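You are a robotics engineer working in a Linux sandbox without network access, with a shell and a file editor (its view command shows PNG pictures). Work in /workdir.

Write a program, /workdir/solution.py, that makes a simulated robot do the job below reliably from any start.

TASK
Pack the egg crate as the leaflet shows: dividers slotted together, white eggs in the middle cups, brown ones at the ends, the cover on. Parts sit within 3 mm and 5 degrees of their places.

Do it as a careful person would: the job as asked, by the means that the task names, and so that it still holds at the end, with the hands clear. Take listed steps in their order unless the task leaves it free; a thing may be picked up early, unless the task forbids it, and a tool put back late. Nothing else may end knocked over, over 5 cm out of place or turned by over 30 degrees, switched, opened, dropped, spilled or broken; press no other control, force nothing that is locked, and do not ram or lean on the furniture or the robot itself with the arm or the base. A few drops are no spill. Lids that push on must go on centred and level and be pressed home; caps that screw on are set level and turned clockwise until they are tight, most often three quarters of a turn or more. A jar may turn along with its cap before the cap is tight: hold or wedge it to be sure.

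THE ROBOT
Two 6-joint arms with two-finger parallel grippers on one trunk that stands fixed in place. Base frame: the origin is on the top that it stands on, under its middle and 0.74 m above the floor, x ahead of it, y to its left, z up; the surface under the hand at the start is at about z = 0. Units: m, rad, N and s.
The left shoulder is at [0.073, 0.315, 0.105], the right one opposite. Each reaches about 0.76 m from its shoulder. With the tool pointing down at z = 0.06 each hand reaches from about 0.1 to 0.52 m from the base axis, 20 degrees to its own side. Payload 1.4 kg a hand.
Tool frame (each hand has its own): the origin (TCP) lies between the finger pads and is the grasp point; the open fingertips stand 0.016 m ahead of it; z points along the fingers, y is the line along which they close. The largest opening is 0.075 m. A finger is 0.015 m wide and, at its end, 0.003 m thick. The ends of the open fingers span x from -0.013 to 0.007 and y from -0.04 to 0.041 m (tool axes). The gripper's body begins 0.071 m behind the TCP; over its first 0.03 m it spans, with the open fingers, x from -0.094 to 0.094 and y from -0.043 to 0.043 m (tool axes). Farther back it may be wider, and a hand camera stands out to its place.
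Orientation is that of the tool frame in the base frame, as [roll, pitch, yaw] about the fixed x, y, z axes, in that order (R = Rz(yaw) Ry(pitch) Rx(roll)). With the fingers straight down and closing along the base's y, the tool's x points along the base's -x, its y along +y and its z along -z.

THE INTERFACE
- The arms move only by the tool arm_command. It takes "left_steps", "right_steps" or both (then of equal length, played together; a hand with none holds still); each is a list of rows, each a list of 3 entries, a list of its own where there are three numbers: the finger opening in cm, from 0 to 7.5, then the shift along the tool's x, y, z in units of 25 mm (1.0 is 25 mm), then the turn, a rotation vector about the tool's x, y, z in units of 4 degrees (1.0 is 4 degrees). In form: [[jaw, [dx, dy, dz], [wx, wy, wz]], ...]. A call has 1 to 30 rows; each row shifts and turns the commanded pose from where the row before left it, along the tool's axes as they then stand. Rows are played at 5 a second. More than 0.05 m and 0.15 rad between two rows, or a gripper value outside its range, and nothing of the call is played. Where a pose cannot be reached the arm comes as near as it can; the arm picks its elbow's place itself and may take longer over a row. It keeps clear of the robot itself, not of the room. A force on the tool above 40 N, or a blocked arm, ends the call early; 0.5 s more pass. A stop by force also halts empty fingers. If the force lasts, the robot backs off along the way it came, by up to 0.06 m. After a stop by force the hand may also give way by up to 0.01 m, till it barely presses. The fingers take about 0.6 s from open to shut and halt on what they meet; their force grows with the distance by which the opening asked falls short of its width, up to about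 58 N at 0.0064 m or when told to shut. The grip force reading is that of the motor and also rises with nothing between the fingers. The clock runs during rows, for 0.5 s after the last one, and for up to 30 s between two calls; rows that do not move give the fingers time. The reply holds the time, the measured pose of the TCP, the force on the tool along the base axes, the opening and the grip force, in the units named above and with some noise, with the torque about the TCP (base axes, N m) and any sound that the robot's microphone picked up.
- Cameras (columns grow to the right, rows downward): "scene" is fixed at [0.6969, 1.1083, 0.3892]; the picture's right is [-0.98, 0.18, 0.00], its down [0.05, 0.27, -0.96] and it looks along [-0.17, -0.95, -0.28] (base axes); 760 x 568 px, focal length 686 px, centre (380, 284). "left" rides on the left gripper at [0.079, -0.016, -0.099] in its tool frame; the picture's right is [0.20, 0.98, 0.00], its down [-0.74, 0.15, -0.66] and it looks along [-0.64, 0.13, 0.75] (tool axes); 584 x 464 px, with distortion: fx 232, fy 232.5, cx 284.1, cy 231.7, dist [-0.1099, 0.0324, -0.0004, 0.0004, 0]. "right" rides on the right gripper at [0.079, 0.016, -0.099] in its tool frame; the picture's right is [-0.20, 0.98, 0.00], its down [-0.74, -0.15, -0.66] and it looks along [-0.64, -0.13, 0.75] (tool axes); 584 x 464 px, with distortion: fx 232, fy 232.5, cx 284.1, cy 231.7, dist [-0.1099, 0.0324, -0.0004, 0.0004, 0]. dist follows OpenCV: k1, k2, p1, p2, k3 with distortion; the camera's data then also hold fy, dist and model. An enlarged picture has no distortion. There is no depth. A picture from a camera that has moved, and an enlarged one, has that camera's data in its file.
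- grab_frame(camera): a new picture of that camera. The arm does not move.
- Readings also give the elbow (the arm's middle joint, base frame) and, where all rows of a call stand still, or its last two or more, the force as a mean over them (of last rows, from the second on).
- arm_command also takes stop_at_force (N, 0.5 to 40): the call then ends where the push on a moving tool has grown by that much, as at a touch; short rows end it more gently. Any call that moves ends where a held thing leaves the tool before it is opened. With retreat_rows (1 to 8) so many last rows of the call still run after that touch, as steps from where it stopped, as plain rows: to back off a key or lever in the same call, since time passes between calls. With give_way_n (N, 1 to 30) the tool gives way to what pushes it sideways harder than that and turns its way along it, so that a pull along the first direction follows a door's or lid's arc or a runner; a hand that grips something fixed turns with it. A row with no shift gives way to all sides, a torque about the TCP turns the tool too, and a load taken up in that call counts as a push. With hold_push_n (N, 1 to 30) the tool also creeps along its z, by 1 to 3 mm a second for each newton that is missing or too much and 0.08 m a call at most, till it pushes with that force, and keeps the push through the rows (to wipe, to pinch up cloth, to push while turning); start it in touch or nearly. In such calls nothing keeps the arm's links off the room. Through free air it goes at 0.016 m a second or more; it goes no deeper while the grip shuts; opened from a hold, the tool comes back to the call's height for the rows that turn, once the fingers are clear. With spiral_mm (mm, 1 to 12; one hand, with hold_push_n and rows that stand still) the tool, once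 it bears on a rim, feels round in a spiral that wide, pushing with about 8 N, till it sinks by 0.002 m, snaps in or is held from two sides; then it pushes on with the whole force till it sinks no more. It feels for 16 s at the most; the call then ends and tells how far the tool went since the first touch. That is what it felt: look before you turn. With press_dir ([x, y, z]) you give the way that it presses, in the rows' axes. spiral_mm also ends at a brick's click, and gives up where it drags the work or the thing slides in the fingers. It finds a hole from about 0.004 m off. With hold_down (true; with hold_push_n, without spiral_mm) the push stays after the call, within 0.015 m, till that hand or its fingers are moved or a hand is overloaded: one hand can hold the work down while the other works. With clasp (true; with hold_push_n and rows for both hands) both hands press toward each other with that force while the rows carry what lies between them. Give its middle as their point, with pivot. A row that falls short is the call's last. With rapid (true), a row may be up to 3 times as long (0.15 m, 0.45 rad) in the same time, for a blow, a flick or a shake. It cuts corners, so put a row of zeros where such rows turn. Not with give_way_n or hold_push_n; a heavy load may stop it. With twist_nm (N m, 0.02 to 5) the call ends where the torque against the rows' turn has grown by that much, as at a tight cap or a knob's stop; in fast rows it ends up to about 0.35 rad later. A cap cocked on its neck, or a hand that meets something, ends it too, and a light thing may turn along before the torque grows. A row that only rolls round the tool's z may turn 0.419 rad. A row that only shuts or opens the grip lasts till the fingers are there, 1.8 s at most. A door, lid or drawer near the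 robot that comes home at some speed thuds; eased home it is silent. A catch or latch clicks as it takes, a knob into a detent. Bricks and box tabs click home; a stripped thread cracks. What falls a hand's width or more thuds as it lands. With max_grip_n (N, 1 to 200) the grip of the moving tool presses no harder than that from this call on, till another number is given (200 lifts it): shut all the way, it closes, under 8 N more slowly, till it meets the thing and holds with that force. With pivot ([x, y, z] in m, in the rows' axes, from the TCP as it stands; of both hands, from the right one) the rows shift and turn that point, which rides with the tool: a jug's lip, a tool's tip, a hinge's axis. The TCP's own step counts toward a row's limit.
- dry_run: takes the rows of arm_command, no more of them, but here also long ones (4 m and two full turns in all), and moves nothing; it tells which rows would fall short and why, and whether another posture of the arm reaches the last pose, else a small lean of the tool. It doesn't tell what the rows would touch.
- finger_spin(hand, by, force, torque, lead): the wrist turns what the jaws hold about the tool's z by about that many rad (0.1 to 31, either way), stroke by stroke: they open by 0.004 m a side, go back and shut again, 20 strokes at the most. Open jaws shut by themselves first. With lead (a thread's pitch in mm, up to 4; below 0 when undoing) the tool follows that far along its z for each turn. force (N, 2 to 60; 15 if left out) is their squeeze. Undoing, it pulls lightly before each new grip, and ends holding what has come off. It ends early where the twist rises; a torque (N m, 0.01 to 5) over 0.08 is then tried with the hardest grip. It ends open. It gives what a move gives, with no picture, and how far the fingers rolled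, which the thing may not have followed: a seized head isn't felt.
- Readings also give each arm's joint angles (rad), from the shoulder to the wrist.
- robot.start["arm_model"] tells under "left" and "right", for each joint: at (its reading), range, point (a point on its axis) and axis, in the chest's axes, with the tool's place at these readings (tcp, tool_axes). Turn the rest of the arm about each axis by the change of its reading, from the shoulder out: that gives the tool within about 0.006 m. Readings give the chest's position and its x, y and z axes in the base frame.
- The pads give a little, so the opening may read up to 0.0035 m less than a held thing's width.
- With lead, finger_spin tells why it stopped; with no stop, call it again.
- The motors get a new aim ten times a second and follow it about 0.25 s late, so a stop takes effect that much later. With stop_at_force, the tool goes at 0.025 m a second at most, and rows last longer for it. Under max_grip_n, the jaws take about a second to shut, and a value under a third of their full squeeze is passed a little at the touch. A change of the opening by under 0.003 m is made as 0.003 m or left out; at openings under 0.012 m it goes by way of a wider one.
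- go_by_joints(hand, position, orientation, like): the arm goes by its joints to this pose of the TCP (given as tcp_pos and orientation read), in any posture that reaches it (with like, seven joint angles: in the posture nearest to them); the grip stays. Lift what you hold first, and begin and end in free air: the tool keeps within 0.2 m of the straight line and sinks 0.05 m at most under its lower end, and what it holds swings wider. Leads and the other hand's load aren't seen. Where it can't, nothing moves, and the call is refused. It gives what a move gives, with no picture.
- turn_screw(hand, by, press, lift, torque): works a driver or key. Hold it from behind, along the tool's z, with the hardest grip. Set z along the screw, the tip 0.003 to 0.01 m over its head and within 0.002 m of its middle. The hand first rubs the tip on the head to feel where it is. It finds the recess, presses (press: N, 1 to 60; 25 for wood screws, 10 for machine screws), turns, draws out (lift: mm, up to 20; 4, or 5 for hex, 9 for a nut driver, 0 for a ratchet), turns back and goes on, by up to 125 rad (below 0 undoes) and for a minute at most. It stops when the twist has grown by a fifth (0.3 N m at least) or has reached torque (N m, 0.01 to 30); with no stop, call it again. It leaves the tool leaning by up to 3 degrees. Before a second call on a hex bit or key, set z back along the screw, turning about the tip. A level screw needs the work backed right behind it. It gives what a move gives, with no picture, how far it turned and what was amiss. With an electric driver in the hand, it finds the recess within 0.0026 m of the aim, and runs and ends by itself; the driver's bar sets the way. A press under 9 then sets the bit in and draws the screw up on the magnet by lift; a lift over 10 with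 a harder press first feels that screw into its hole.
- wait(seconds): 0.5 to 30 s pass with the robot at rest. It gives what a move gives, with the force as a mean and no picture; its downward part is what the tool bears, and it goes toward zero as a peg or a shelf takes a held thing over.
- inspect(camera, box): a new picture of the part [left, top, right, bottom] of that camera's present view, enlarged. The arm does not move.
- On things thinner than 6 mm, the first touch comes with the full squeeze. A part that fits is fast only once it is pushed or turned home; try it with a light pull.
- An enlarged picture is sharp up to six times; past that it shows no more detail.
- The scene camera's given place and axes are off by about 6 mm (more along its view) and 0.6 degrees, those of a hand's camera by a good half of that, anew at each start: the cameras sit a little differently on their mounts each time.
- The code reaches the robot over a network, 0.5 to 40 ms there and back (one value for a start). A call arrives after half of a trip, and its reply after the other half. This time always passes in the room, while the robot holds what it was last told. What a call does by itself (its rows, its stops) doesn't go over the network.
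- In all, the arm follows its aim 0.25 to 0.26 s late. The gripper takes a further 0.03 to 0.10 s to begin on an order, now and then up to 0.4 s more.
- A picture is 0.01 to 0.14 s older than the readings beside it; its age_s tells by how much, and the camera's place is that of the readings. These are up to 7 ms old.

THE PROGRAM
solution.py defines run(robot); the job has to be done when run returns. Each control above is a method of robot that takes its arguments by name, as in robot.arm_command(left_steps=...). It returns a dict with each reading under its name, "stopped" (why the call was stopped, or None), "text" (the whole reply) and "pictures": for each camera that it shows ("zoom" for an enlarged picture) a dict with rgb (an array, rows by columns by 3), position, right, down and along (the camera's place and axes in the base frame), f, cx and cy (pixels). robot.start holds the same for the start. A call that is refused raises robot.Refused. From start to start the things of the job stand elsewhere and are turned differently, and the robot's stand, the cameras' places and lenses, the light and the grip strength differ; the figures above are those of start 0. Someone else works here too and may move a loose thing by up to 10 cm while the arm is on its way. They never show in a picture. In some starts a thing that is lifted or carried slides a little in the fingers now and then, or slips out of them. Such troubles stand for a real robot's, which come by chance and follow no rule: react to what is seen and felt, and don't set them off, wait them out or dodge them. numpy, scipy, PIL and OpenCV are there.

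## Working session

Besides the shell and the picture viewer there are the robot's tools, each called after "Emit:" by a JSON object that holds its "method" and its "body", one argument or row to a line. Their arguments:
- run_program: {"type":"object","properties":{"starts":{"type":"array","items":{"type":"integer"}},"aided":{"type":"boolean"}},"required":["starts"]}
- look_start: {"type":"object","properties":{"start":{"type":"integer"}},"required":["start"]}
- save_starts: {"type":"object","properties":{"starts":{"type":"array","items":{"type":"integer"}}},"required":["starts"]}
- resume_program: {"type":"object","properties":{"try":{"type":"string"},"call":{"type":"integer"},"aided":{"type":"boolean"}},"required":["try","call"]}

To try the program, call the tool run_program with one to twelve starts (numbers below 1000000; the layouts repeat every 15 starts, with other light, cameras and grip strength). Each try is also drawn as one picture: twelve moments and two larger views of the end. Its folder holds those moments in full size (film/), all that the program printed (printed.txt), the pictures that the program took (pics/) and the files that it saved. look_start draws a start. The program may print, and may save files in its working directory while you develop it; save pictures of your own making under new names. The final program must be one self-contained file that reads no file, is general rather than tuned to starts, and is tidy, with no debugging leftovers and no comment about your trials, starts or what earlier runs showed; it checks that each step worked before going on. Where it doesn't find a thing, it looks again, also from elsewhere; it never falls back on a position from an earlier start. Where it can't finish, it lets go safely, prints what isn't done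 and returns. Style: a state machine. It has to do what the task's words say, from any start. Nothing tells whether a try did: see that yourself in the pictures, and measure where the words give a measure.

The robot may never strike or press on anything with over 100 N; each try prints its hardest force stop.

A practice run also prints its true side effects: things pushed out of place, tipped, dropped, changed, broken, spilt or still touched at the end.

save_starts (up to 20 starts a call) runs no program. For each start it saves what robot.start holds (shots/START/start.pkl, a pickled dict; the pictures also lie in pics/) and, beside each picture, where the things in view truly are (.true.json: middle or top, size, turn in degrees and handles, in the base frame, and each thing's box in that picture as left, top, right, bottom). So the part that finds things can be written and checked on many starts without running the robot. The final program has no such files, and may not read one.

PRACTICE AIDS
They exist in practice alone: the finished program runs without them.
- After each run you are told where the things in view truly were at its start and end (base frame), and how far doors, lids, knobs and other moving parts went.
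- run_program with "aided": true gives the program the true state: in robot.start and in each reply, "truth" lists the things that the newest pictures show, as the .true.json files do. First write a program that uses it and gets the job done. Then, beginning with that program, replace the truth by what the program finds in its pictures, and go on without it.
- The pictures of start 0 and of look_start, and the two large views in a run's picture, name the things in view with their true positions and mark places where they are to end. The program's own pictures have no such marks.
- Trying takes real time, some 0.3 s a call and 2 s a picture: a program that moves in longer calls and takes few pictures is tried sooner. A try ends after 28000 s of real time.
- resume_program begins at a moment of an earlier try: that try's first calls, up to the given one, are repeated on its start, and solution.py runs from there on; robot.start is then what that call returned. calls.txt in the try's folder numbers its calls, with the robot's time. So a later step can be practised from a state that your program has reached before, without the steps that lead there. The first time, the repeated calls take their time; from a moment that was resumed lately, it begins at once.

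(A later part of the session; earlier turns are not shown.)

```bash
cd /workdir && ls runs/059_start61/film runs/059_start61/pics | head -40; ls runs/059_start61/pics | tail -4; cat dev/sum.py | head -40; awk 'length>120' src/*.py | wc -l; awk 'length>130' src/*.py | wc -l; awk '{ if (length>m) m=length } END {print m}' src/*.py
```

```text
runs/059_start61/film:
00_0s.png
01_30s.png
02_79s.png
03_119s.png
04_170s.png
05_263s.png
06_366s.png
07_551s.png
08_636s.png
09_750s.png
10_903s.png
11_1007s.png

runs/059_start61/pics:
000_left.json
000_left.png
000_right.json
000_right.png
000_scene.json
000_scene.png
001_scene.json
001_scene.png
002_zoom.json
002_zoom.png
003_zoom.json
003_zoom.png
004_zoom.json
004_zoom.png
005_zoom.json
005_zoom.png
006_zoom.json
006_zoom.png
008_zoom.json
008_zoom.png
014_left.json
014_left.png
015_zoom.json
015_zoom.png
020_left.json
739_left.json
739_left.png
746_left.json
746_left.png
import sys,glob,re
# sum.py run [start] [-v]: short account of runs
a=[x for x in sys.argv[1:] if x!='-v']; V='-v' in sys.argv
for d in sorted(glob.glob(f'/workdir/runs/{int(a[0]):03d}_start{a[1] if len(a)>1 else "*"}'),key=lambda d:int(d.split('start')[1])):
    print('####',d.split('/')[-1]); L=open(d+'/log.txt').read().split('\n'); out=[]; insp=[]; steer=0; call=0
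    for l in [l for l in L if 'every row' not in l]:
        if l.startswith('=='):
            call=l.split()[3]
            if steer>9: out.append(f'<{steer} pecks>')
            steer=0
            if insp: out.append('INSP '+' '.join(insp)); insp=[]
            if l.split()[1] in('drag','search','uncover') and call!='None': out.append(f'{l.split()[1].upper()}@{call}')
        elif 'steer' in l: steer+=1
        elif 'PLAN' in l:
            m=re.match(r' *PLAN (\w+) (\w+) at \[(.*?)\] (\w+) cost (\S+) tilt (\S+) -> (\w+) \[(.*?)\]',l); p=m[3].split(); q=m[8].split()
            odd=m[4] not in('BY_EDGE','BY_SHELL') or m[7] in('egg','spot') or m[2] in('brown','white') and abs(float(p[2])-38)>2.5
            out.append(f'{m[1][0].upper()}:{m[2]}/{m[6]}'+(f'({m[4][3:]} {float(p[0]):.0f},{float(p[1]):.0f},{float(p[2]):.0f}->{m[7]} {float(q[0]):.0f},{float(q[1]):.0f})' if odd else ''))
        elif 'INSP' in l:
            m=re.search(r'INSP (\w+).*tilt (\S+) \(est (\S+)\)',l)
            if m: insp+=[f'{m[1][0]}{m[2]}/{m[3]}']*(float(m[3])>2.9 or m[2] not in '012')
        elif 'EXAM' in l:
            m=re.search(r'EXAM (\w+) (\w*) (\w+).*tilt (\S+) \(est (\S+)\)',l)
            if m: out.append(f'EXAM({m[1][0]},{m[2]},{m[3]},{m[4]}/{m[5]})')
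        elif 'DROP' in l or 'FALLEN' in l: out.append(l.strip())
        elif 'missing' in l: out.append('['+l.strip()[8:(200 if V or call=='None' else 8+l.strip()[8:].index(']')+1)]+']')
        elif 'JUMP' in l: out.append('J:'+l.split()[1])
        elif re.search(r'Setback|!!|Error|sit well|Not done|packed',l): out.append(f'\n  *{call} {re.sub('the .* arm stopped: stopped in ','',l.strip().replace('Setback: ',''))[:60]}*')
    print(re.sub(r'L:(white|brown)/\d+ ','e ',' '.join(out)))
29
7
138
```

```bash
cd /workdir && cat src/01_geom.py; sed -n 1,149p src/02_shape.py
```

```text
import copy
import functools
import itertools
import math

import cv2
import numpy as np
from scipy.linalg import block_diag
from scipy.spatial import ConvexHull
from scipy.spatial.transform import Rotation

MM = 0.001
DEG = math.pi / 180
X, Y, Z = np.eye(3)


# ---------------------------------------------------------------- poses

def pose(R=None, p=None):
    T = np.eye(4)
    if R is not None:
        T[:3, :3] = R
    if p is not None:
        T[:3, 3] = p
    return T


def turn(vector):
    return Rotation.from_rotvec(np.asarray(vector, float)).as_matrix()


def turn_vector(R):
    return Rotation.from_matrix(R).as_rotvec()


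def inv(T):
    return pose(T[:3, :3].T, -T[:3, :3].T @ T[:3, 3])


def apply(T, points):
    return np.asarray(points) @ T[:3, :3].T + T[:3, 3]


def flat(x, y, yaw, z=0.0):
    """An upright pose."""
    return pose(turn(Z * yaw), [x, y, z])


def yaw_of(T):
    return math.atan2(T[1, 0], T[0, 0])


def shifted(T, d):
    return pose(T[:3, :3], T[:3, 3] + d)


def unit(v):
    v = np.asarray(v, float)
    return v / np.maximum(np.linalg.norm(v, axis=-1, keepdims=True), 1e-12)


def angle(a, b):
    return math.acos(float(np.clip(unit(a) @ unit(b), -1, 1)))


def swing(a, b):
    """The shortest turn that takes direction a to direction b."""
    axis = np.cross(a, b)
    return turn(unit(axis if np.linalg.norm(axis) > 1e-9 else np.cross(a, [0.6, 0.8, 0.1])) * angle(a, b))


def gap(A, B):
    """Shift and turn, along the base axes, that take pose A to pose B."""
    return np.r_[B[:3, 3] - A[:3, 3], turn_vector(B[:3, :3] @ A[:3, :3].T)]


def nudged(T, d):
    return pose(turn(d[3:]) @ T[:3, :3], T[:3, 3] + d[:3])


def between(A, B, share):
    return nudged(A, gap(A, B) * share)


def down(yaw, tilt=0.0, lean=0.0):
    """Tool axes: fingers down, the camera behind the heading `yaw`; `tilt` swings the fingers toward
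    the heading and `lean` to its left."""
    return turn(Z * yaw) @ turn(-Y * tilt) @ turn(X * lean) @ np.diag([-1.0, 1.0, -1.0])


# ---------------------------------------------------------------- solid models

TABLE, WOOD, FLOOR, GREY, TEAK, HANDLE, BROWN, WHITE, PAPER, HAND = range(10)
# Colour of each surface: log lightness, log red/green, log green/blue.
COLOURS = np.array([[4.65, -0.18, -0.16], [5.00, 0.20, 0.45], [4.50, 0.30, 0.75], [5.05, 0.05, 0.10],
                    [4.35, 0.42, 0.60], [4.50, 0.62, 0.50], [4.75, 0.38, 0.48], [5.25, 0.04, 0.08],
                    [5.20, 0.05, 0.08], [3.90, 0.03, 0.00]])


class Shape:
    """A rigid thing made of convex pieces and rings, with sample points along its edges."""

    def __init__(self):
        self.pieces, self.rings, self.corners = [], [], np.zeros((0, 3))
        self.points, self.tangents = np.zeros((0, 3)), np.zeros((0, 3))

    def _add_edge(self, points, tangents):
        self.points = np.vstack([self.points, points])
        self.tangents = np.vstack([self.tangents, np.broadcast_to(tangents, points.shape)])

    def hull(self, corners, surface, spacing=5 * MM, few=2):
        corners = np.asarray(corners, float)
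        planes = []
        for plane in ConvexHull(corners).equations:
            if not any(np.allclose(plane, other, atol=1e-6) for other in planes):
                planes.append(plane)
        planes = np.array(planes)
        self.pieces.append((planes, surface))
        self.corners = np.vstack([self.corners, corners])
        on = np.abs(corners @ planes[:, :3].T + planes[:, 3]) < 1e-7
        for i, j in itertools.combinations(range(len(corners)), 2):
            length = np.linalg.norm(corners[j] - corners[i])
            if spacing and (on[i] & on[j]).sum() >= 2 and length > 2.5 * MM:
                count = round(length / spacing)
                share = (np.arange(count)[:, None] + 0.5) / count if count > 2 else np.linspace([0.3], [0.7], few)
                self._add_edge(corners[i] + share * (corners[j] - corners[i]), (corners[j] - corners[i]) / length)
        return self

    def box(self, xs, ys, zs, surface, spacing=5 * MM):
        return self.hull(list(itertools.product(xs, ys, zs)), surface, spacing)

    def ring(self, x, y, inner, outer, bottom, top):
        self.rings.append((x, y, inner, outer, bottom, top))
        self.corners = np.vstack([self.corners, [x, y, top]])
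        a = np.linspace(0, 2 * math.pi, 24, endpoint=False)
        for radius in (inner, outer):
            self._add_edge(np.c_[x + radius * np.cos(a), y + radius * np.sin(a), np.full(24, top)],
                           np.c_[-np.sin(a), np.cos(a), 0 * a])
        return self

    def edges(self, eye):
        return self.points, self.tangents

    def distance(self, points):
        """A lower bound of each point's distance."""
        gaps = [(points @ planes[:, :3].T + planes[:, 3]).max(1) for planes, _ in self.pieces]
        gaps += [np.maximum(np.linalg.norm(points[:, :2] - (x, y), axis=1) - outer, points[:, 2] - top)
                 for x, y, _, outer, _, top in self.rings]
        return np.min(gaps, axis=0)

    def cast(self, eye, rays):
        """Distance, normal and surface of the first hit of each ray."""
        dist, normal, surface = np.full(len(rays), np.inf), np.zeros_like(rays), np.zeros(len(rays), int)

        def take(hit, t, n, kind):
            hit = hit & (t > 0) & (t < dist)
            dist[hit], normal[hit], surface[hit] = t[hit], np.broadcast_to(n, rays.shape)[hit], kind

        for planes, kind in self.pieces:
            rate = rays @ planes[:, :3].T
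            rate[np.abs(rate) < 1e-12] = 1e-12
            t = -(planes[:, :3] @ eye + planes[:, 3]) / rate
            entry = np.where(rate < 0, t, -np.inf)
            first = entry.max(1)
            take(first < np.where(rate > 0, t, np.inf).min(1), first, planes[entry.argmax(1), :3], kind)
        for x, y, inner, outer, bottom, top in self.rings:
            o, d = eye[:2] - (x, y), rays[:, :2]
            t = (top - eye[2]) / np.minimum(rays[:, 2], -1e-9)
            radius = np.linalg.norm(o + t[:, None] * d, axis=1)
            take((radius > inner) & (radius < outer), t, Z, GREY)
            a, b = (d * d).sum(1) + 1e-12, d @ o
            for r, sign in ((outer, 1), (inner, -1)):
                root = b * b - a * (o @ o - r * r)
                t = (-b - sign * np.sqrt(np.maximum(root, 0))) / a
                z = eye[2] + t * rays[:, 2]
                take((root > 0) & (z > bottom) & (z < top), t, np.c_[sign * (o + t[:, None] * d) / r, 0 * t], GREY)
        return dist, normal, surface


class EggShape:
    """An egg about its middle, with its long axis along z."""

    def __init__(self, surface, radius=21.3 * MM, half=28.6 * MM, taper=0.135):
        self.surface, self.taper, self.axes = surface, taper, np.array([radius, radius, half])
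        t = np.linspace(0, math.pi, 181)
        self.r = radius * np.sin(t) * (1 + taper * np.cos(t))
        self.z = half * np.cos(t)
        self.slope = np.arctan2(-np.gradient(self.z), np.gradient(self.r))
        self.points = self.support(unit(np.random.default_rng(0).normal(size=(200, 3))))
        self.corners = np.array(list(itertools.product((-1.02, 1.02), repeat=3))) * self.axes

    def support(self, normals):
        """The points of the shell that have these normals."""
        slope = np.arccos(np.clip(normals[:, 2], -1, 1))
        r, z = np.interp(slope, self.slope, self.r), np.interp(slope, self.slope, self.z)
        return np.c_[unit(normals[:, :2]) * r[:, None], z]

    def edges(self, eye):
        toward = unit(eye)
        a = np.linspace(0, 2 * math.pi, 64, endpoint=False)[:, None]
        first = unit(np.cross(toward, [0.6, 0.8, 0.01]))
        out = np.cos(a) * first + np.sin(a) * np.cross(toward, first)
        normals = out
        for _ in range(3):
            sine = (self.support(normals) * normals).sum(1, keepdims=True) / np.linalg.norm(eye)
            normals = out * np.sqrt(np.maximum(1 - sine ** 2, 0)) + toward * sine
        points = self.support(normals)
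        return points, unit(np.cross(normals, points - eye))

    def distance(self, points):
        radius = np.linalg.norm(points[:, :2], axis=1)
        slope = self.slope[::6]
        reach = self.r[::6] * np.sin(slope) + self.z[::6] * np.cos(slope)
        return (radius[:, None] * np.sin(slope) + points[:, 2:] * np.cos(slope) - reach).max(1)

    def cast(self, eye, rays):
        """Meets each ray with the ellipsoid that is as wide as the egg at that height."""
        t = -rays @ eye
        for _ in range(3):
            swell = 1 + self.taper * np.clip((eye[2] + t * rays[:, 2]) / self.axes[2], -1, 1)
            axes = self.axes * np.c_[swell, swell, np.ones(len(rays))] - 0.2 * MM
            o, d = eye / axes, rays / axes
            a, b = (d * d).sum(1), (d * o).sum(1)
            root = b * b - a * ((o * o).sum(1) - 1)
            t = (-b - np.sqrt(np.maximum(root, 0))) / a
        normal = unit((o + t[:, None] * d) / axes)
        return np.where((root > 0) & (t > 0), t, np.inf), normal, np.full(len(rays), self.surface)


class Group:
    """Several bodies taken as one shape."""

    def __init__(self, bodies):
        self.bodies = bodies
        self.corners = np.vstack([apply(body.T, body.shape.corners) for body in bodies])

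    def edges(self, eye):
        parts = [(body.T, *body.shape.edges(apply(inv(body.T), eye))) for body in self.bodies]
```

```bash
cd /workdir && cat src/03_view.py src/09_find.py
```

```text
# ---------------------------------------------------------------- pictures and edge fitting

CHANNEL_WEIGHT = np.array([0.6, 1.5, 1.0])
DRAWS = np.random.default_rng(0).normal(size=(1500, 6))


class View:
    """A picture with its camera."""

    def __init__(self, picture):
        self.rgb = np.asarray(picture["rgb"])
        self.height, self.width = self.rgb.shape[:2]
        axes = np.column_stack([picture["right"], picture["down"], picture["along"]])
        self.T = pose(Rotation.from_matrix(axes).as_matrix(), picture["position"])
        self.focal = np.array([picture["f"], picture.get("fy", picture["f"])])
        self.centre = np.array([picture["cx"], picture["cy"]]) - 0.5
        self.dist = np.array(picture.get("dist", np.zeros(5)), float)
        log = np.log(self.rgb.astype(np.float32) + 16)
        self.colour = np.dstack([log.mean(2), log[..., 0] - log[..., 1], log[..., 1] - log[..., 2]])
        self.blurred = {}
        self.camera = None

    @property
    def eye(self):
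        return self.T[:3, 3]

    def smooth(self, sigma):
        if sigma not in self.blurred:
            self.blurred[sigma] = cv2.GaussianBlur(self.colour, (0, 0), sigma)
        return self.blurred[sigma]

    def _distort(self, xy):
        k1, k2, p1, p2, k3 = self.dist
        x, y = xy[..., 0], xy[..., 1]
        rr = np.minimum(x * x + y * y, 4.0)
        gain = 1 + rr * (k1 + rr * (k2 + rr * k3))
        return np.stack([x * gain + 2 * p1 * x * y + p2 * (rr + 2 * x * x),
                         y * gain + 2 * p2 * x * y + p1 * (rr + 2 * y * y)], -1)

    def project(self, points):
        local = (np.asarray(points) - self.eye) @ self.T[:3, :3]
        xy = local[..., :2] / np.maximum(local[..., 2:], 1e-4)
        return (self._distort(xy) if self.dist.any() else xy) * self.focal + self.centre

    def rays(self, pixels):
        seen = (np.asarray(pixels, float) - self.centre) / self.focal
        xy = seen.copy()
        for _ in range(8 if self.dist.any() else 0):
            xy += seen - self._distort(xy)
        return unit(np.concatenate([xy, np.ones_like(xy[..., :1])], -1)) @ self.T[:3, :3].T

    def on_level(self, pixels, z):
        rays = self.rays(pixels)
        return self.eye + rays * (z - self.eye[2]) / np.minimum(rays[..., 2:], -1e-3)

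    def inside(self, pixels, margin=3):
        u, v = pixels[..., 0], pixels[..., 1]
        return (u >= margin) & (v >= margin) & (u <= self.width - 1 - margin) & (v <= self.height - 1 - margin)

    def scale(self, point):
        """Pixels per metre at this point."""
        return self.focal[0] / max(np.linalg.norm(point - self.eye), 0.02)


def sample(image, pixels):
    """The image's values at a table of pixels."""
    parts = np.array_split(pixels.astype(np.float32), len(pixels) // 30000 + 1)
    return np.concatenate([cv2.remap(image, part, None, cv2.INTER_LINEAR, borderMode=cv2.BORDER_REPLICATE) for part in parts])


class Edges:
    """The edge points of a body that a view should show, with the colour step expected across each."""

    def __init__(self, view, body, others=(), side=1.3, least=0.12):
        points, tangents = body.shape.edges(apply(inv(body.T), view.eye))
        world = apply(body.T, points)
        pixels = view.project(world)
        along = view.project(world + 1e-4 * tangents @ body.T[:3, :3].T) - pixels
        keep = np.flatnonzero(view.inside(pixels) & (np.linalg.norm(along, axis=1) > 2e-5 * view.scale(body.at)))
        bodies = [body, *others]
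        reach = np.linalg.norm(world[keep] - view.eye, axis=1)
        dist, _, surface, _ = cast_all(bodies, view.eye, unit(world[keep] - view.eye))
        hidden = dist < reach - np.where((surface == BROWN) | (surface == WHITE), 6 * MM, 0.3 * MM)
        keep, reach = keep[~hidden], reach[~hidden]
        across = unit(along[keep]) @ np.array([[0, 1.0], [-1.0, 0]])
        if not len(keep):
            self.index = keep
            return
        side = max(side, 0.4 * MM * view.scale(body.at))
        sides = [cast_all(bodies, view.eye, view.rays(pixels[keep] + sign * side * across)) for sign in (-1, 1)]
        colours, clear = [], np.ones(len(keep), bool)
        for dist, normal, surface, index in sides:
            colour = COLOURS[surface]
            colour[:, 0] += 0.45 * (np.maximum(normal[:, 2], 0) - 1) * (surface < BROWN)
            colour[:, 0] -= 0.25 * (dist > reach + 5 * MM) * (surface != HAND)
            colours.append(colour)
            clear &= (index == 0) | (dist > reach - 1.5 * MM)
        step = (colours[1] - colours[0]) * CHANNEL_WEIGHT
        self.rounded = isinstance(body.shape, EggShape)
        clear &= ((np.linalg.norm(step, axis=1) > least) | self.rounded) & ((sides[0][3] == 0) | (sides[1][3] == 0))
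        self.view, self.index = view, keep[clear]
        self.points, self.tangents = points[self.index], tangents[self.index]
        self.across, self.step = across[clear], step[clear]
        beyond = [(dist > reach + 3 * MM) | (index != 0) for dist, _, _, index in sides]
        self.outward = (beyond[1] * 1.0 - beyond[0])[clear]

    def __len__(self):
        return len(self.index)

    def search(self, T, reach, blur):
        """Looks across each edge for its colour step: the pixels found and how well they agree.
        The shading of a rounded thing can't be foreseen, so there the step is taken as it shows."""
        pixels = self.view.project(apply(T, self.points))
        stride = max(0.5, blur / 2)
        offsets = np.arange(-math.ceil(reach / stride) - 2, math.ceil(reach / stride) + 3) * stride
        line = pixels[:, None] + offsets[None, :, None] * self.across[:, None]
        along = self.across[:, None, ::-1] * (1, -1)
        image = self.view.smooth(blur)
        profile = sum(sample(image, line + k * blur * along) for k in (-1.5, 0, 1.5)) / 3 * CHANNEL_WEIGHT
        slope = (profile[:, 2:] - profile[:, :-2]) * (1.3 * math.hypot(blur, 0.7) / stride)
        step = profile[:, -1] - profile[:, 0] if self.rounded else self.step
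        size = np.maximum(np.linalg.norm(step, axis=1), 0.12)[:, None]
        response = np.einsum("nsc,nc->ns", slope, step) / size
        alike = response / (np.linalg.norm(slope, axis=2) + 1e-6)
        middle, offsets = response[:, 1:-1], offsets[2:-2]
        peak = (middle >= response[:, :-2]) & (middle > response[:, 2:]) & self.view.inside(line[:, 2:-2], 2)
        merit = peak * np.clip((middle - 0.03) / (0.4 * size), 0, 1) * np.clip((alike[:, 1:-1] - 0.3) / 0.4, 0, 1)
        strength = np.clip(middle / size, 0, 1)
        best = (merit * (1 + strength) * np.exp(-0.5 * (offsets / (0.7 * reach)) ** 2)).argmax(1)
        rows = np.arange(len(best))
        left, top, right = (response[rows, best + k] for k in range(3))
        fine = np.clip(0.5 * (left - right) / np.minimum(left - 2 * top + right, -1e-9), -0.5, 0.5)
        return pixels + (offsets[best] + fine * stride)[:, None] * self.across, merit[rows, best]

    def linearised(self, T, found):
        """Distances to the pixels found, and their derivatives by the body's shift and turn."""
        world = apply(T, self.points)
        pixels = self.view.project(world)
        by_shift = np.column_stack([((self.view.project(world + 1e-5 * axis) - pixels) * self.across).sum(1) / 1e-5
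                                    for axis in (X, Y, Z)])
        return ((found - pixels) * self.across).sum(1), np.c_[by_shift, np.cross(world - T[:3, 3], by_shift)]


class Fit:
    """A pose found in a picture. Of the edge points `expected` there, `count` show; `info` and `pull` are
    the curvature and the slope of the edges' misfit at that pose."""

    def __init__(self, T, count=0, expected=0, info=None, pull=None):
        self.T, self.count, self.expected, self.info, self.pull = T, count, expected, info, pull
        self.support = count / max(expected, 25)


def spread(shift, tilt):
    """Covariance of a pose known to within these shifts and turns."""
    return np.diag(np.r_[np.broadcast_to(shift, 3), np.broadcast_to(tilt, 3)] ** 2)


def turned(doubt, axes):
    """A covariance given along these axes, along the axes that they are given in."""
    frame = np.kron(np.eye(2), axes[:3, :3])
    return frame @ doubt @ frame.T


def about(doubt, lever):
    """A covariance about one point, about the point that lies `lever` from it."""
    carry = np.eye(6)
    carry[:3, 3:] = np.cross(np.eye(3), lever).T
    return carry @ doubt @ carry.T


def fit_pose(view, body, doubt, others=(), reaches=(5, 3, 2, 1.5), anchor=None):
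    """Moves the body until its edges lie on those in the view; `doubt` is its covariance about `anchor`.
    Blur and rounded corners make a thing look a little larger or smaller, so that swell is fitted too."""
    swell, swell_doubt = 0.0, 0.3 + 0.2 * MM * view.scale(body.at)
    T, anchor, prior = body.T, body.T if anchor is None else anchor, np.linalg.inv(doubt)
    for reach in reaches:
        edges = Edges(view, Body(body.shape, T), others, side=max(1.3, reach / 4))
        if len(edges) < 8:
            return Fit(T)
        found, merit = edges.search(T, reach, max(0.6, reach / 5))
        for width in (0.6, 0.4, 0.3, 0.3, 0.3):
            miss, J = edges.linearised(T, found)
            rest = miss - swell * edges.outward
            weight = merit / (1 + (rest / (width * reach)) ** 2) ** 2 / max(0.6, reach / 3) ** 2
            out = weight * edges.outward
            firm = out @ edges.outward + 3 / swell_doubt ** 2
            info = J.T @ (J * weight[:, None]) - np.outer(out @ J, out @ J) / firm
            pull = J.T @ (weight * miss) - (out @ J) * (out @ miss) / firm
            step = np.linalg.solve(info + prior, pull + prior @ gap(T, anchor))
            T, pull, swell = nudged(T, step), pull - info @ step, out @ (miss - J @ step) / firm
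    good = (merit > 0.4) & (np.abs(rest) < 0.7 * reach)
    return Fit(T, int(good.sum()), len(good), info, pull)


def edge_scores(view, body, moves, others, blur):
    """How well the body's edges agree with the view after each of these shifts and turns."""
    edges = Edges(view, body, others, side=max(1.3, blur))
    if len(edges) < 8:
        return np.zeros(len(moves))
    pick = slice(None, None, len(edges) // 260 + 1)
    image = view.smooth(blur)
    slopes = [cv2.Sobel(image, cv2.CV_32F, dx, 1 - dx, scale=blur / 3) for dx in (1, 0)]
    arms = edges.points[pick] @ body.T[:3, :3].T
    across, step = edges.across[pick], edges.step[pick]
    pixels = view.project(arms @ turn(moves[:, 3:]).swapaxes(1, 2) + body.at + moves[:, None, :3])
    weights = (step * CHANNEL_WEIGHT / np.maximum((step ** 2).sum(1, keepdims=True), 0.015)).astype(np.float32)
    response = sum((sample(slope, pixels) * weights).sum(2) * across[:, k] for k, slope in enumerate(slopes))
    return (np.clip(response / 0.5, -0.3, 1) * view.inside(pixels)).mean(1)


def pixel_doubt(view, body, doubt):
    """How many pixels the body's corners may lie off where they are expected."""
    moves = DRAWS[:24] @ np.linalg.cholesky(doubt).T
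    arms = body.shape.corners[::len(body.shape.corners) // 12 + 1] @ body.T[:3, :3].T
    pixels = view.project(arms @ turn(moves[:, 3:]).swapaxes(1, 2) + body.at + moves[:, None, :3])
    return float(np.median(np.linalg.norm(pixels.std(0), axis=1)))


def search_pose(view, body, doubt, others=()):
    """Finds the body anywhere within its doubt: tries poses from coarse to fine, then fits the edges."""
    root, size = np.linalg.cholesky(doubt), pixel_doubt(view, body, doubt)
    starts, width, blur = np.zeros((1, 6)), 1.6, float(np.clip(size / 3, 1.5, 8))
    while size * width > 2.5:
        count = len(DRAWS) // len(starts) * len(starts)
        draws = np.repeat(starts, count // len(starts), 0) + DRAWS[:count] * width
        scores = edge_scores(view, body, draws @ root.T, others, round(blur, 1)) - 0.001 * (draws ** 2).sum(1)
        width, blur, starts = width * 0.3, max(blur * 0.55, 1.2), []
        for k in np.argsort(-scores)[:150]:
            if len(starts) < 5 and all(np.linalg.norm(draws[k] - other) > 2 * width for other in starts):
                starts.append(draws[k])
        starts = np.array(starts)
    best = None
    for start in starts[:2]:
        fit = fit_pose(view, Body(body.shape, nudged(body.T, root @ start)), 2 * doubt, others, anchor=body.T)
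        best = fit if best is None or fit.count > best.count else best
        if best.support > 0.85:
            break
    return best


# ---------------------------------------------------------------- finding things anywhere

WOODEN = (WOOD, FLOOR, TEAK, HANDLE)
UNSEEN = -0.3


def table_points(spacing):
    """A grid over the table within reach of the arms."""
    points = np.array([(x, y, 0) for x in np.arange(-0.25, 1.0, spacing) for y in np.arange(-0.9, 1.1, spacing)])
    return points[np.min([np.linalg.norm(points - shoulder(side), axis=1) for side in SIDES.values()], 0) < 0.9]


class Tones:
    """Two things that a view shows by its colours alone, from -1 (no) to 1 (yes): wood, and anything
    bright that isn't the table. Where known bodies stand, both say little; only brown shows before white paper."""

    def __init__(self, view, known):
        u, v = np.meshgrid(np.arange(1, view.width, 3), np.arange(1, view.height, 3))
        rays = view.rays(np.c_[u.ravel(), v.ravel()])
        dist, _, surface, index = cast_all(known, view.eye, rays)
        paper = np.isin(index, [k for k, body in enumerate(known) if body.shape is SHAPES["leaflet"]]) & (surface == PAPER)
        taken = np.dstack([np.isfinite(dist).reshape(u.shape), (np.isfinite(dist) & ~paper).reshape(u.shape)])
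        taken = cv2.resize(taken.astype(np.uint8), (view.width, view.height), interpolation=cv2.INTER_NEAREST)
        self.free, plain = np.moveaxis(cv2.dilate(taken, np.ones((5, 5))) == 0, -1, 0)
        colour = view.smooth(0.7)
        ground = view.project(table_points(30 * MM))
        ground = np.round(ground[view.inside(ground)]).astype(int)
        seen = colour[ground[:, 1], ground[:, 0]] if len(ground) else COLOURS[:1]
        cool = seen[:, 1] + seen[:, 2]
        self.view, self.table = view, np.median(seen[cool <= np.quantile(cool, 0.35)], axis=0)
        self.warmth, light = (colour - self.table)[..., 1:].sum(2), colour[..., 0] - self.table[0]
        solid = np.minimum((self.warmth - 0.2) / 0.08, (light + 0.65) / 0.15)
        tones = np.clip(np.dstack([(self.warmth - 0.65) / 0.15, solid]), -1, 1)
        self.image = np.where(self.free[..., None], tones, UNSEEN).astype(np.float32)
        self.image[plain & ~self.free, 1] = np.maximum(tones[plain & ~self.free, 0], UNSEEN)

    def at(self, points):
        pixels = self.view.project(points)
        return np.where(self.view.inside(pixels, 0)[..., None], sample(self.image, pixels), UNSEEN)

    def shell(self, kind, points):
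        """How much these points over a wooden thing show the colour of such an egg rather than that of the wood."""
        pixels = self.view.project(points)
        colours, warmth = sample(self.view.smooth(1.0), pixels), sample(self.warmth, pixels)
        shown = self.view.inside(pixels) * sample(self.free.astype(np.float32), pixels)
        wood = colours[(shown > 0.5) & (warmth > 0.68)]
        if len(wood) < 500:
            return 0 * shown
        light, red, green = np.moveaxis(colours - np.median(wood, axis=0), -1, 0)
        tone = (red - green / 4 - 0.055) / 0.04 if kind == "brown" else np.minimum(-red - green - 0.3, light + 0.1) / 0.1
        return np.clip(np.minimum(tone, (warmth - 0.15) / 0.08), -1, 1) * shown

    def bare(self, points):
        """Which of these points show as bare table."""
        pixels = self.view.project(points)
        plain = (self.free & (np.abs(self.warmth) < 0.18)).astype(np.float32)
        return self.view.inside(pixels) & (sample(plain, pixels) > 0.5)


@functools.lru_cache(maxsize=2000)
def pattern(shape, azimuth, elevation):
    """Points on and just around a shape as seen from one side, with weights for their tones."""
    middle = (shape.corners.min(0) + shape.corners.max(0)) / 2
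    axes = turn(Z * azimuth) @ turn(-Y * elevation)
    eye, span = middle + 0.6 * axes[:, 0], np.abs((shape.corners - middle) @ axes).max(0)
    pitch = np.clip(math.sqrt(span[1] * span[2]) / 6, 7 * MM, 18 * MM)
    a, b = np.meshgrid(*(np.arange(-half - 1.5 * pitch, half + 2 * pitch, pitch) for half in span[1:]))
    rays = unit(middle + a.reshape(-1, 1) * axes[:, 1] + b.reshape(-1, 1) * axes[:, 2] - eye)
    dist, _, surface = shape.cast(eye, rays)
    hit = np.isfinite(dist)
    egg, paper = isinstance(shape, EggShape), hit & (surface == PAPER)
    on = hit & (np.isin(surface, WOODEN) | egg)
    near = cv2.dilate((hit & ~paper).reshape(a.shape).astype(np.uint8), np.ones((3, 3))).ravel() > 0
    around = near & (~hit | paper)
    wanted = np.where(paper[:, None], (-1, 0.3), (0, -1) if egg else (-0.65, -0.35))
    weights = np.outer(on, (not egg, egg)) / max(on.sum(), 20) + around[:, None] * wanted / max(around.sum(), 20)
    return (eye + rays * np.where(hit, dist, 0.6)[:, None])[on | around], weights[on | around] / 2


def likely_poses(tones, shape, z, azimuths, spacing, least):
    """Upright poses at which the shape's outline agrees best with the tones, the best first."""
    view = tones.view
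    places = table_points(spacing) + Z * z
    middle = Z * (shape.corners[:, 2].min() + shape.corners[:, 2].max()) / 2
    size = np.ptp(shape.corners[:, 0]) / 4
    probes = places[:, None] + middle + size * np.array([0 * X, X, -X, Y, -Y, -Z / 2])
    places = places[(tones.at(probes)[..., int(isinstance(shape, EggShape))] > 0).sum(1) >= 2]
    toward = view.eye - places - middle
    bearing = np.arctan2(toward[:, 1], toward[:, 0])
    level = np.round(np.arcsin(unit(toward)[:, 2]) / (12 * DEG)).clip(1, 7)
    scores = np.zeros((len(places), len(azimuths)))
    for step, (k, azimuth) in itertools.product(set(level), enumerate(azimuths)):
        points, weights = pattern(shape, azimuth, step * 12 * DEG)
        for part in np.array_split(np.flatnonzero(level == step), len(places) // 20000 + 1):
            if len(part) and len(points):
                turned = points @ turn(np.outer(bearing[part] - azimuth, Z)).swapaxes(1, 2)
                scores[part, k] = (tones.at(turned + places[part, None]) * weights).sum((1, 2))
    found = []
    for i, k in zip(*np.unravel_index(np.argsort(-scores, axis=None)[:600], scores.shape)):
        T = flat(*places[i, :2], bearing[i] - azimuths[k], z)
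        if scores[i, k] > least and all(np.linalg.norm(T[:3, 3] - U[:3, 3]) > 1.5 * size or abs(math.remainder(
                yaw_of(T) - yaw_of(U), azimuths[-1] + azimuths[0])) > 0.6 for _, U in found):
            found.append((scores[i, k], T))
    return found
```

```bash
cd /workdir && n=$(grep -n "crate one isn't" runs/059_start64/log.txt | cut -d: -f1); sed -n "$((n-22)),$((n+24))p" runs/059_start64/log.txt | cut -c1-150; grep -c "crate one isn't" runs/0[3-5]*/log.txt | grep -v ":0"
```

```text
   see v220 left cover: s0.73 n311 (0.6 0.4 -0.6 | 0.23 0.13 -0.10)
    cover TRUE d[-12.13  -1.48  -0.51] tilt 1 (est 0.7)
== put call 778 cpu 311
   see v221 left crate: s0.85 n225 (1.3 -0.1 0.1 | -0.02 -0.26 -0.06)
   HELD cover est-true [ 0.88  0.92 -1.  ] yaw 0.6 tilt 3/2.1
   see v222 scene crate: s0.73 n300 (0.2 0.3 0.1 | -0.05 0.02 -0.07)
   see v222 scene cover: s0.61 n456 (0.0 -1.0 0.0 | -0.13 -0.24 -0.17)
   see v222 scene cover wide: s0.61 n452 (-0.1 -1.5 -0.2 | -0.15 -0.26 -0.17)
   HELD cover est-true [ 0.69  0.89 -0.73] yaw 0.5 tilt 3/2.3
   see v223 left cover: s0.70 n298 (0.1 0.1 0.1 | 0.13 0.10 -0.03)
   see v224 left crate: s0.45 n97 (-0.2 -0.1 0.4 | -0.20 -0.15 -0.16)
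   see v224 left crate wide: s0.44 n96 (-0.2 -0.1 0.4 | -0.24 -0.19 -0.15)
   see v224 left cover: s0.65 n255 (0.0 0.1 0.1 | 0.11 0.14 0.06)
   HELD cover est-true [1.14 0.89 0.31] yaw -0.3 tilt 1/0.6
      steer z 33.9 miss (-0.2 -0.2 -18.6 | 0.07 -0.42 0.23) drop 10.7 Fz -1.0
      steer z 22.2 miss (-0.1 0.1 -4.6 | 0.04 0.12 -0.08) drop 4.4 Fz -1.8
      steer z 16.9 miss (-0.2 0.1 -2.5 | 0.04 0.12 -0.08) drop 9.5 Fz -1.9
      steer z 10.9 miss (-0.0 0.1 -0.1 | 0.07 0.11 0.01) drop 10.5 Fz 2.9
      grip (0.04,) -> 39.7 0.0
   see v225 left crate: s0.26 n36 (0.1 0.5 -0.3 | 0.05 -0.03 -0.10)
   see v225 left crate wide: s0.24 n35 (0.0 0.5 -0.2 | 0.02 -0.09 -0.12)
     confirm v226 left G:crate at [375.17 243.51   2.46] s0.51 n493
Setback: the crate one isn't where it was.
== recover call 798 cpu 319
== choose call 798 cpu 319
== retire call 798 cpu 319
The crate is packed.
runs/046_start32/log.txt:1
runs/055_start51/log.txt:1
runs/059_start64/log.txt:1
```

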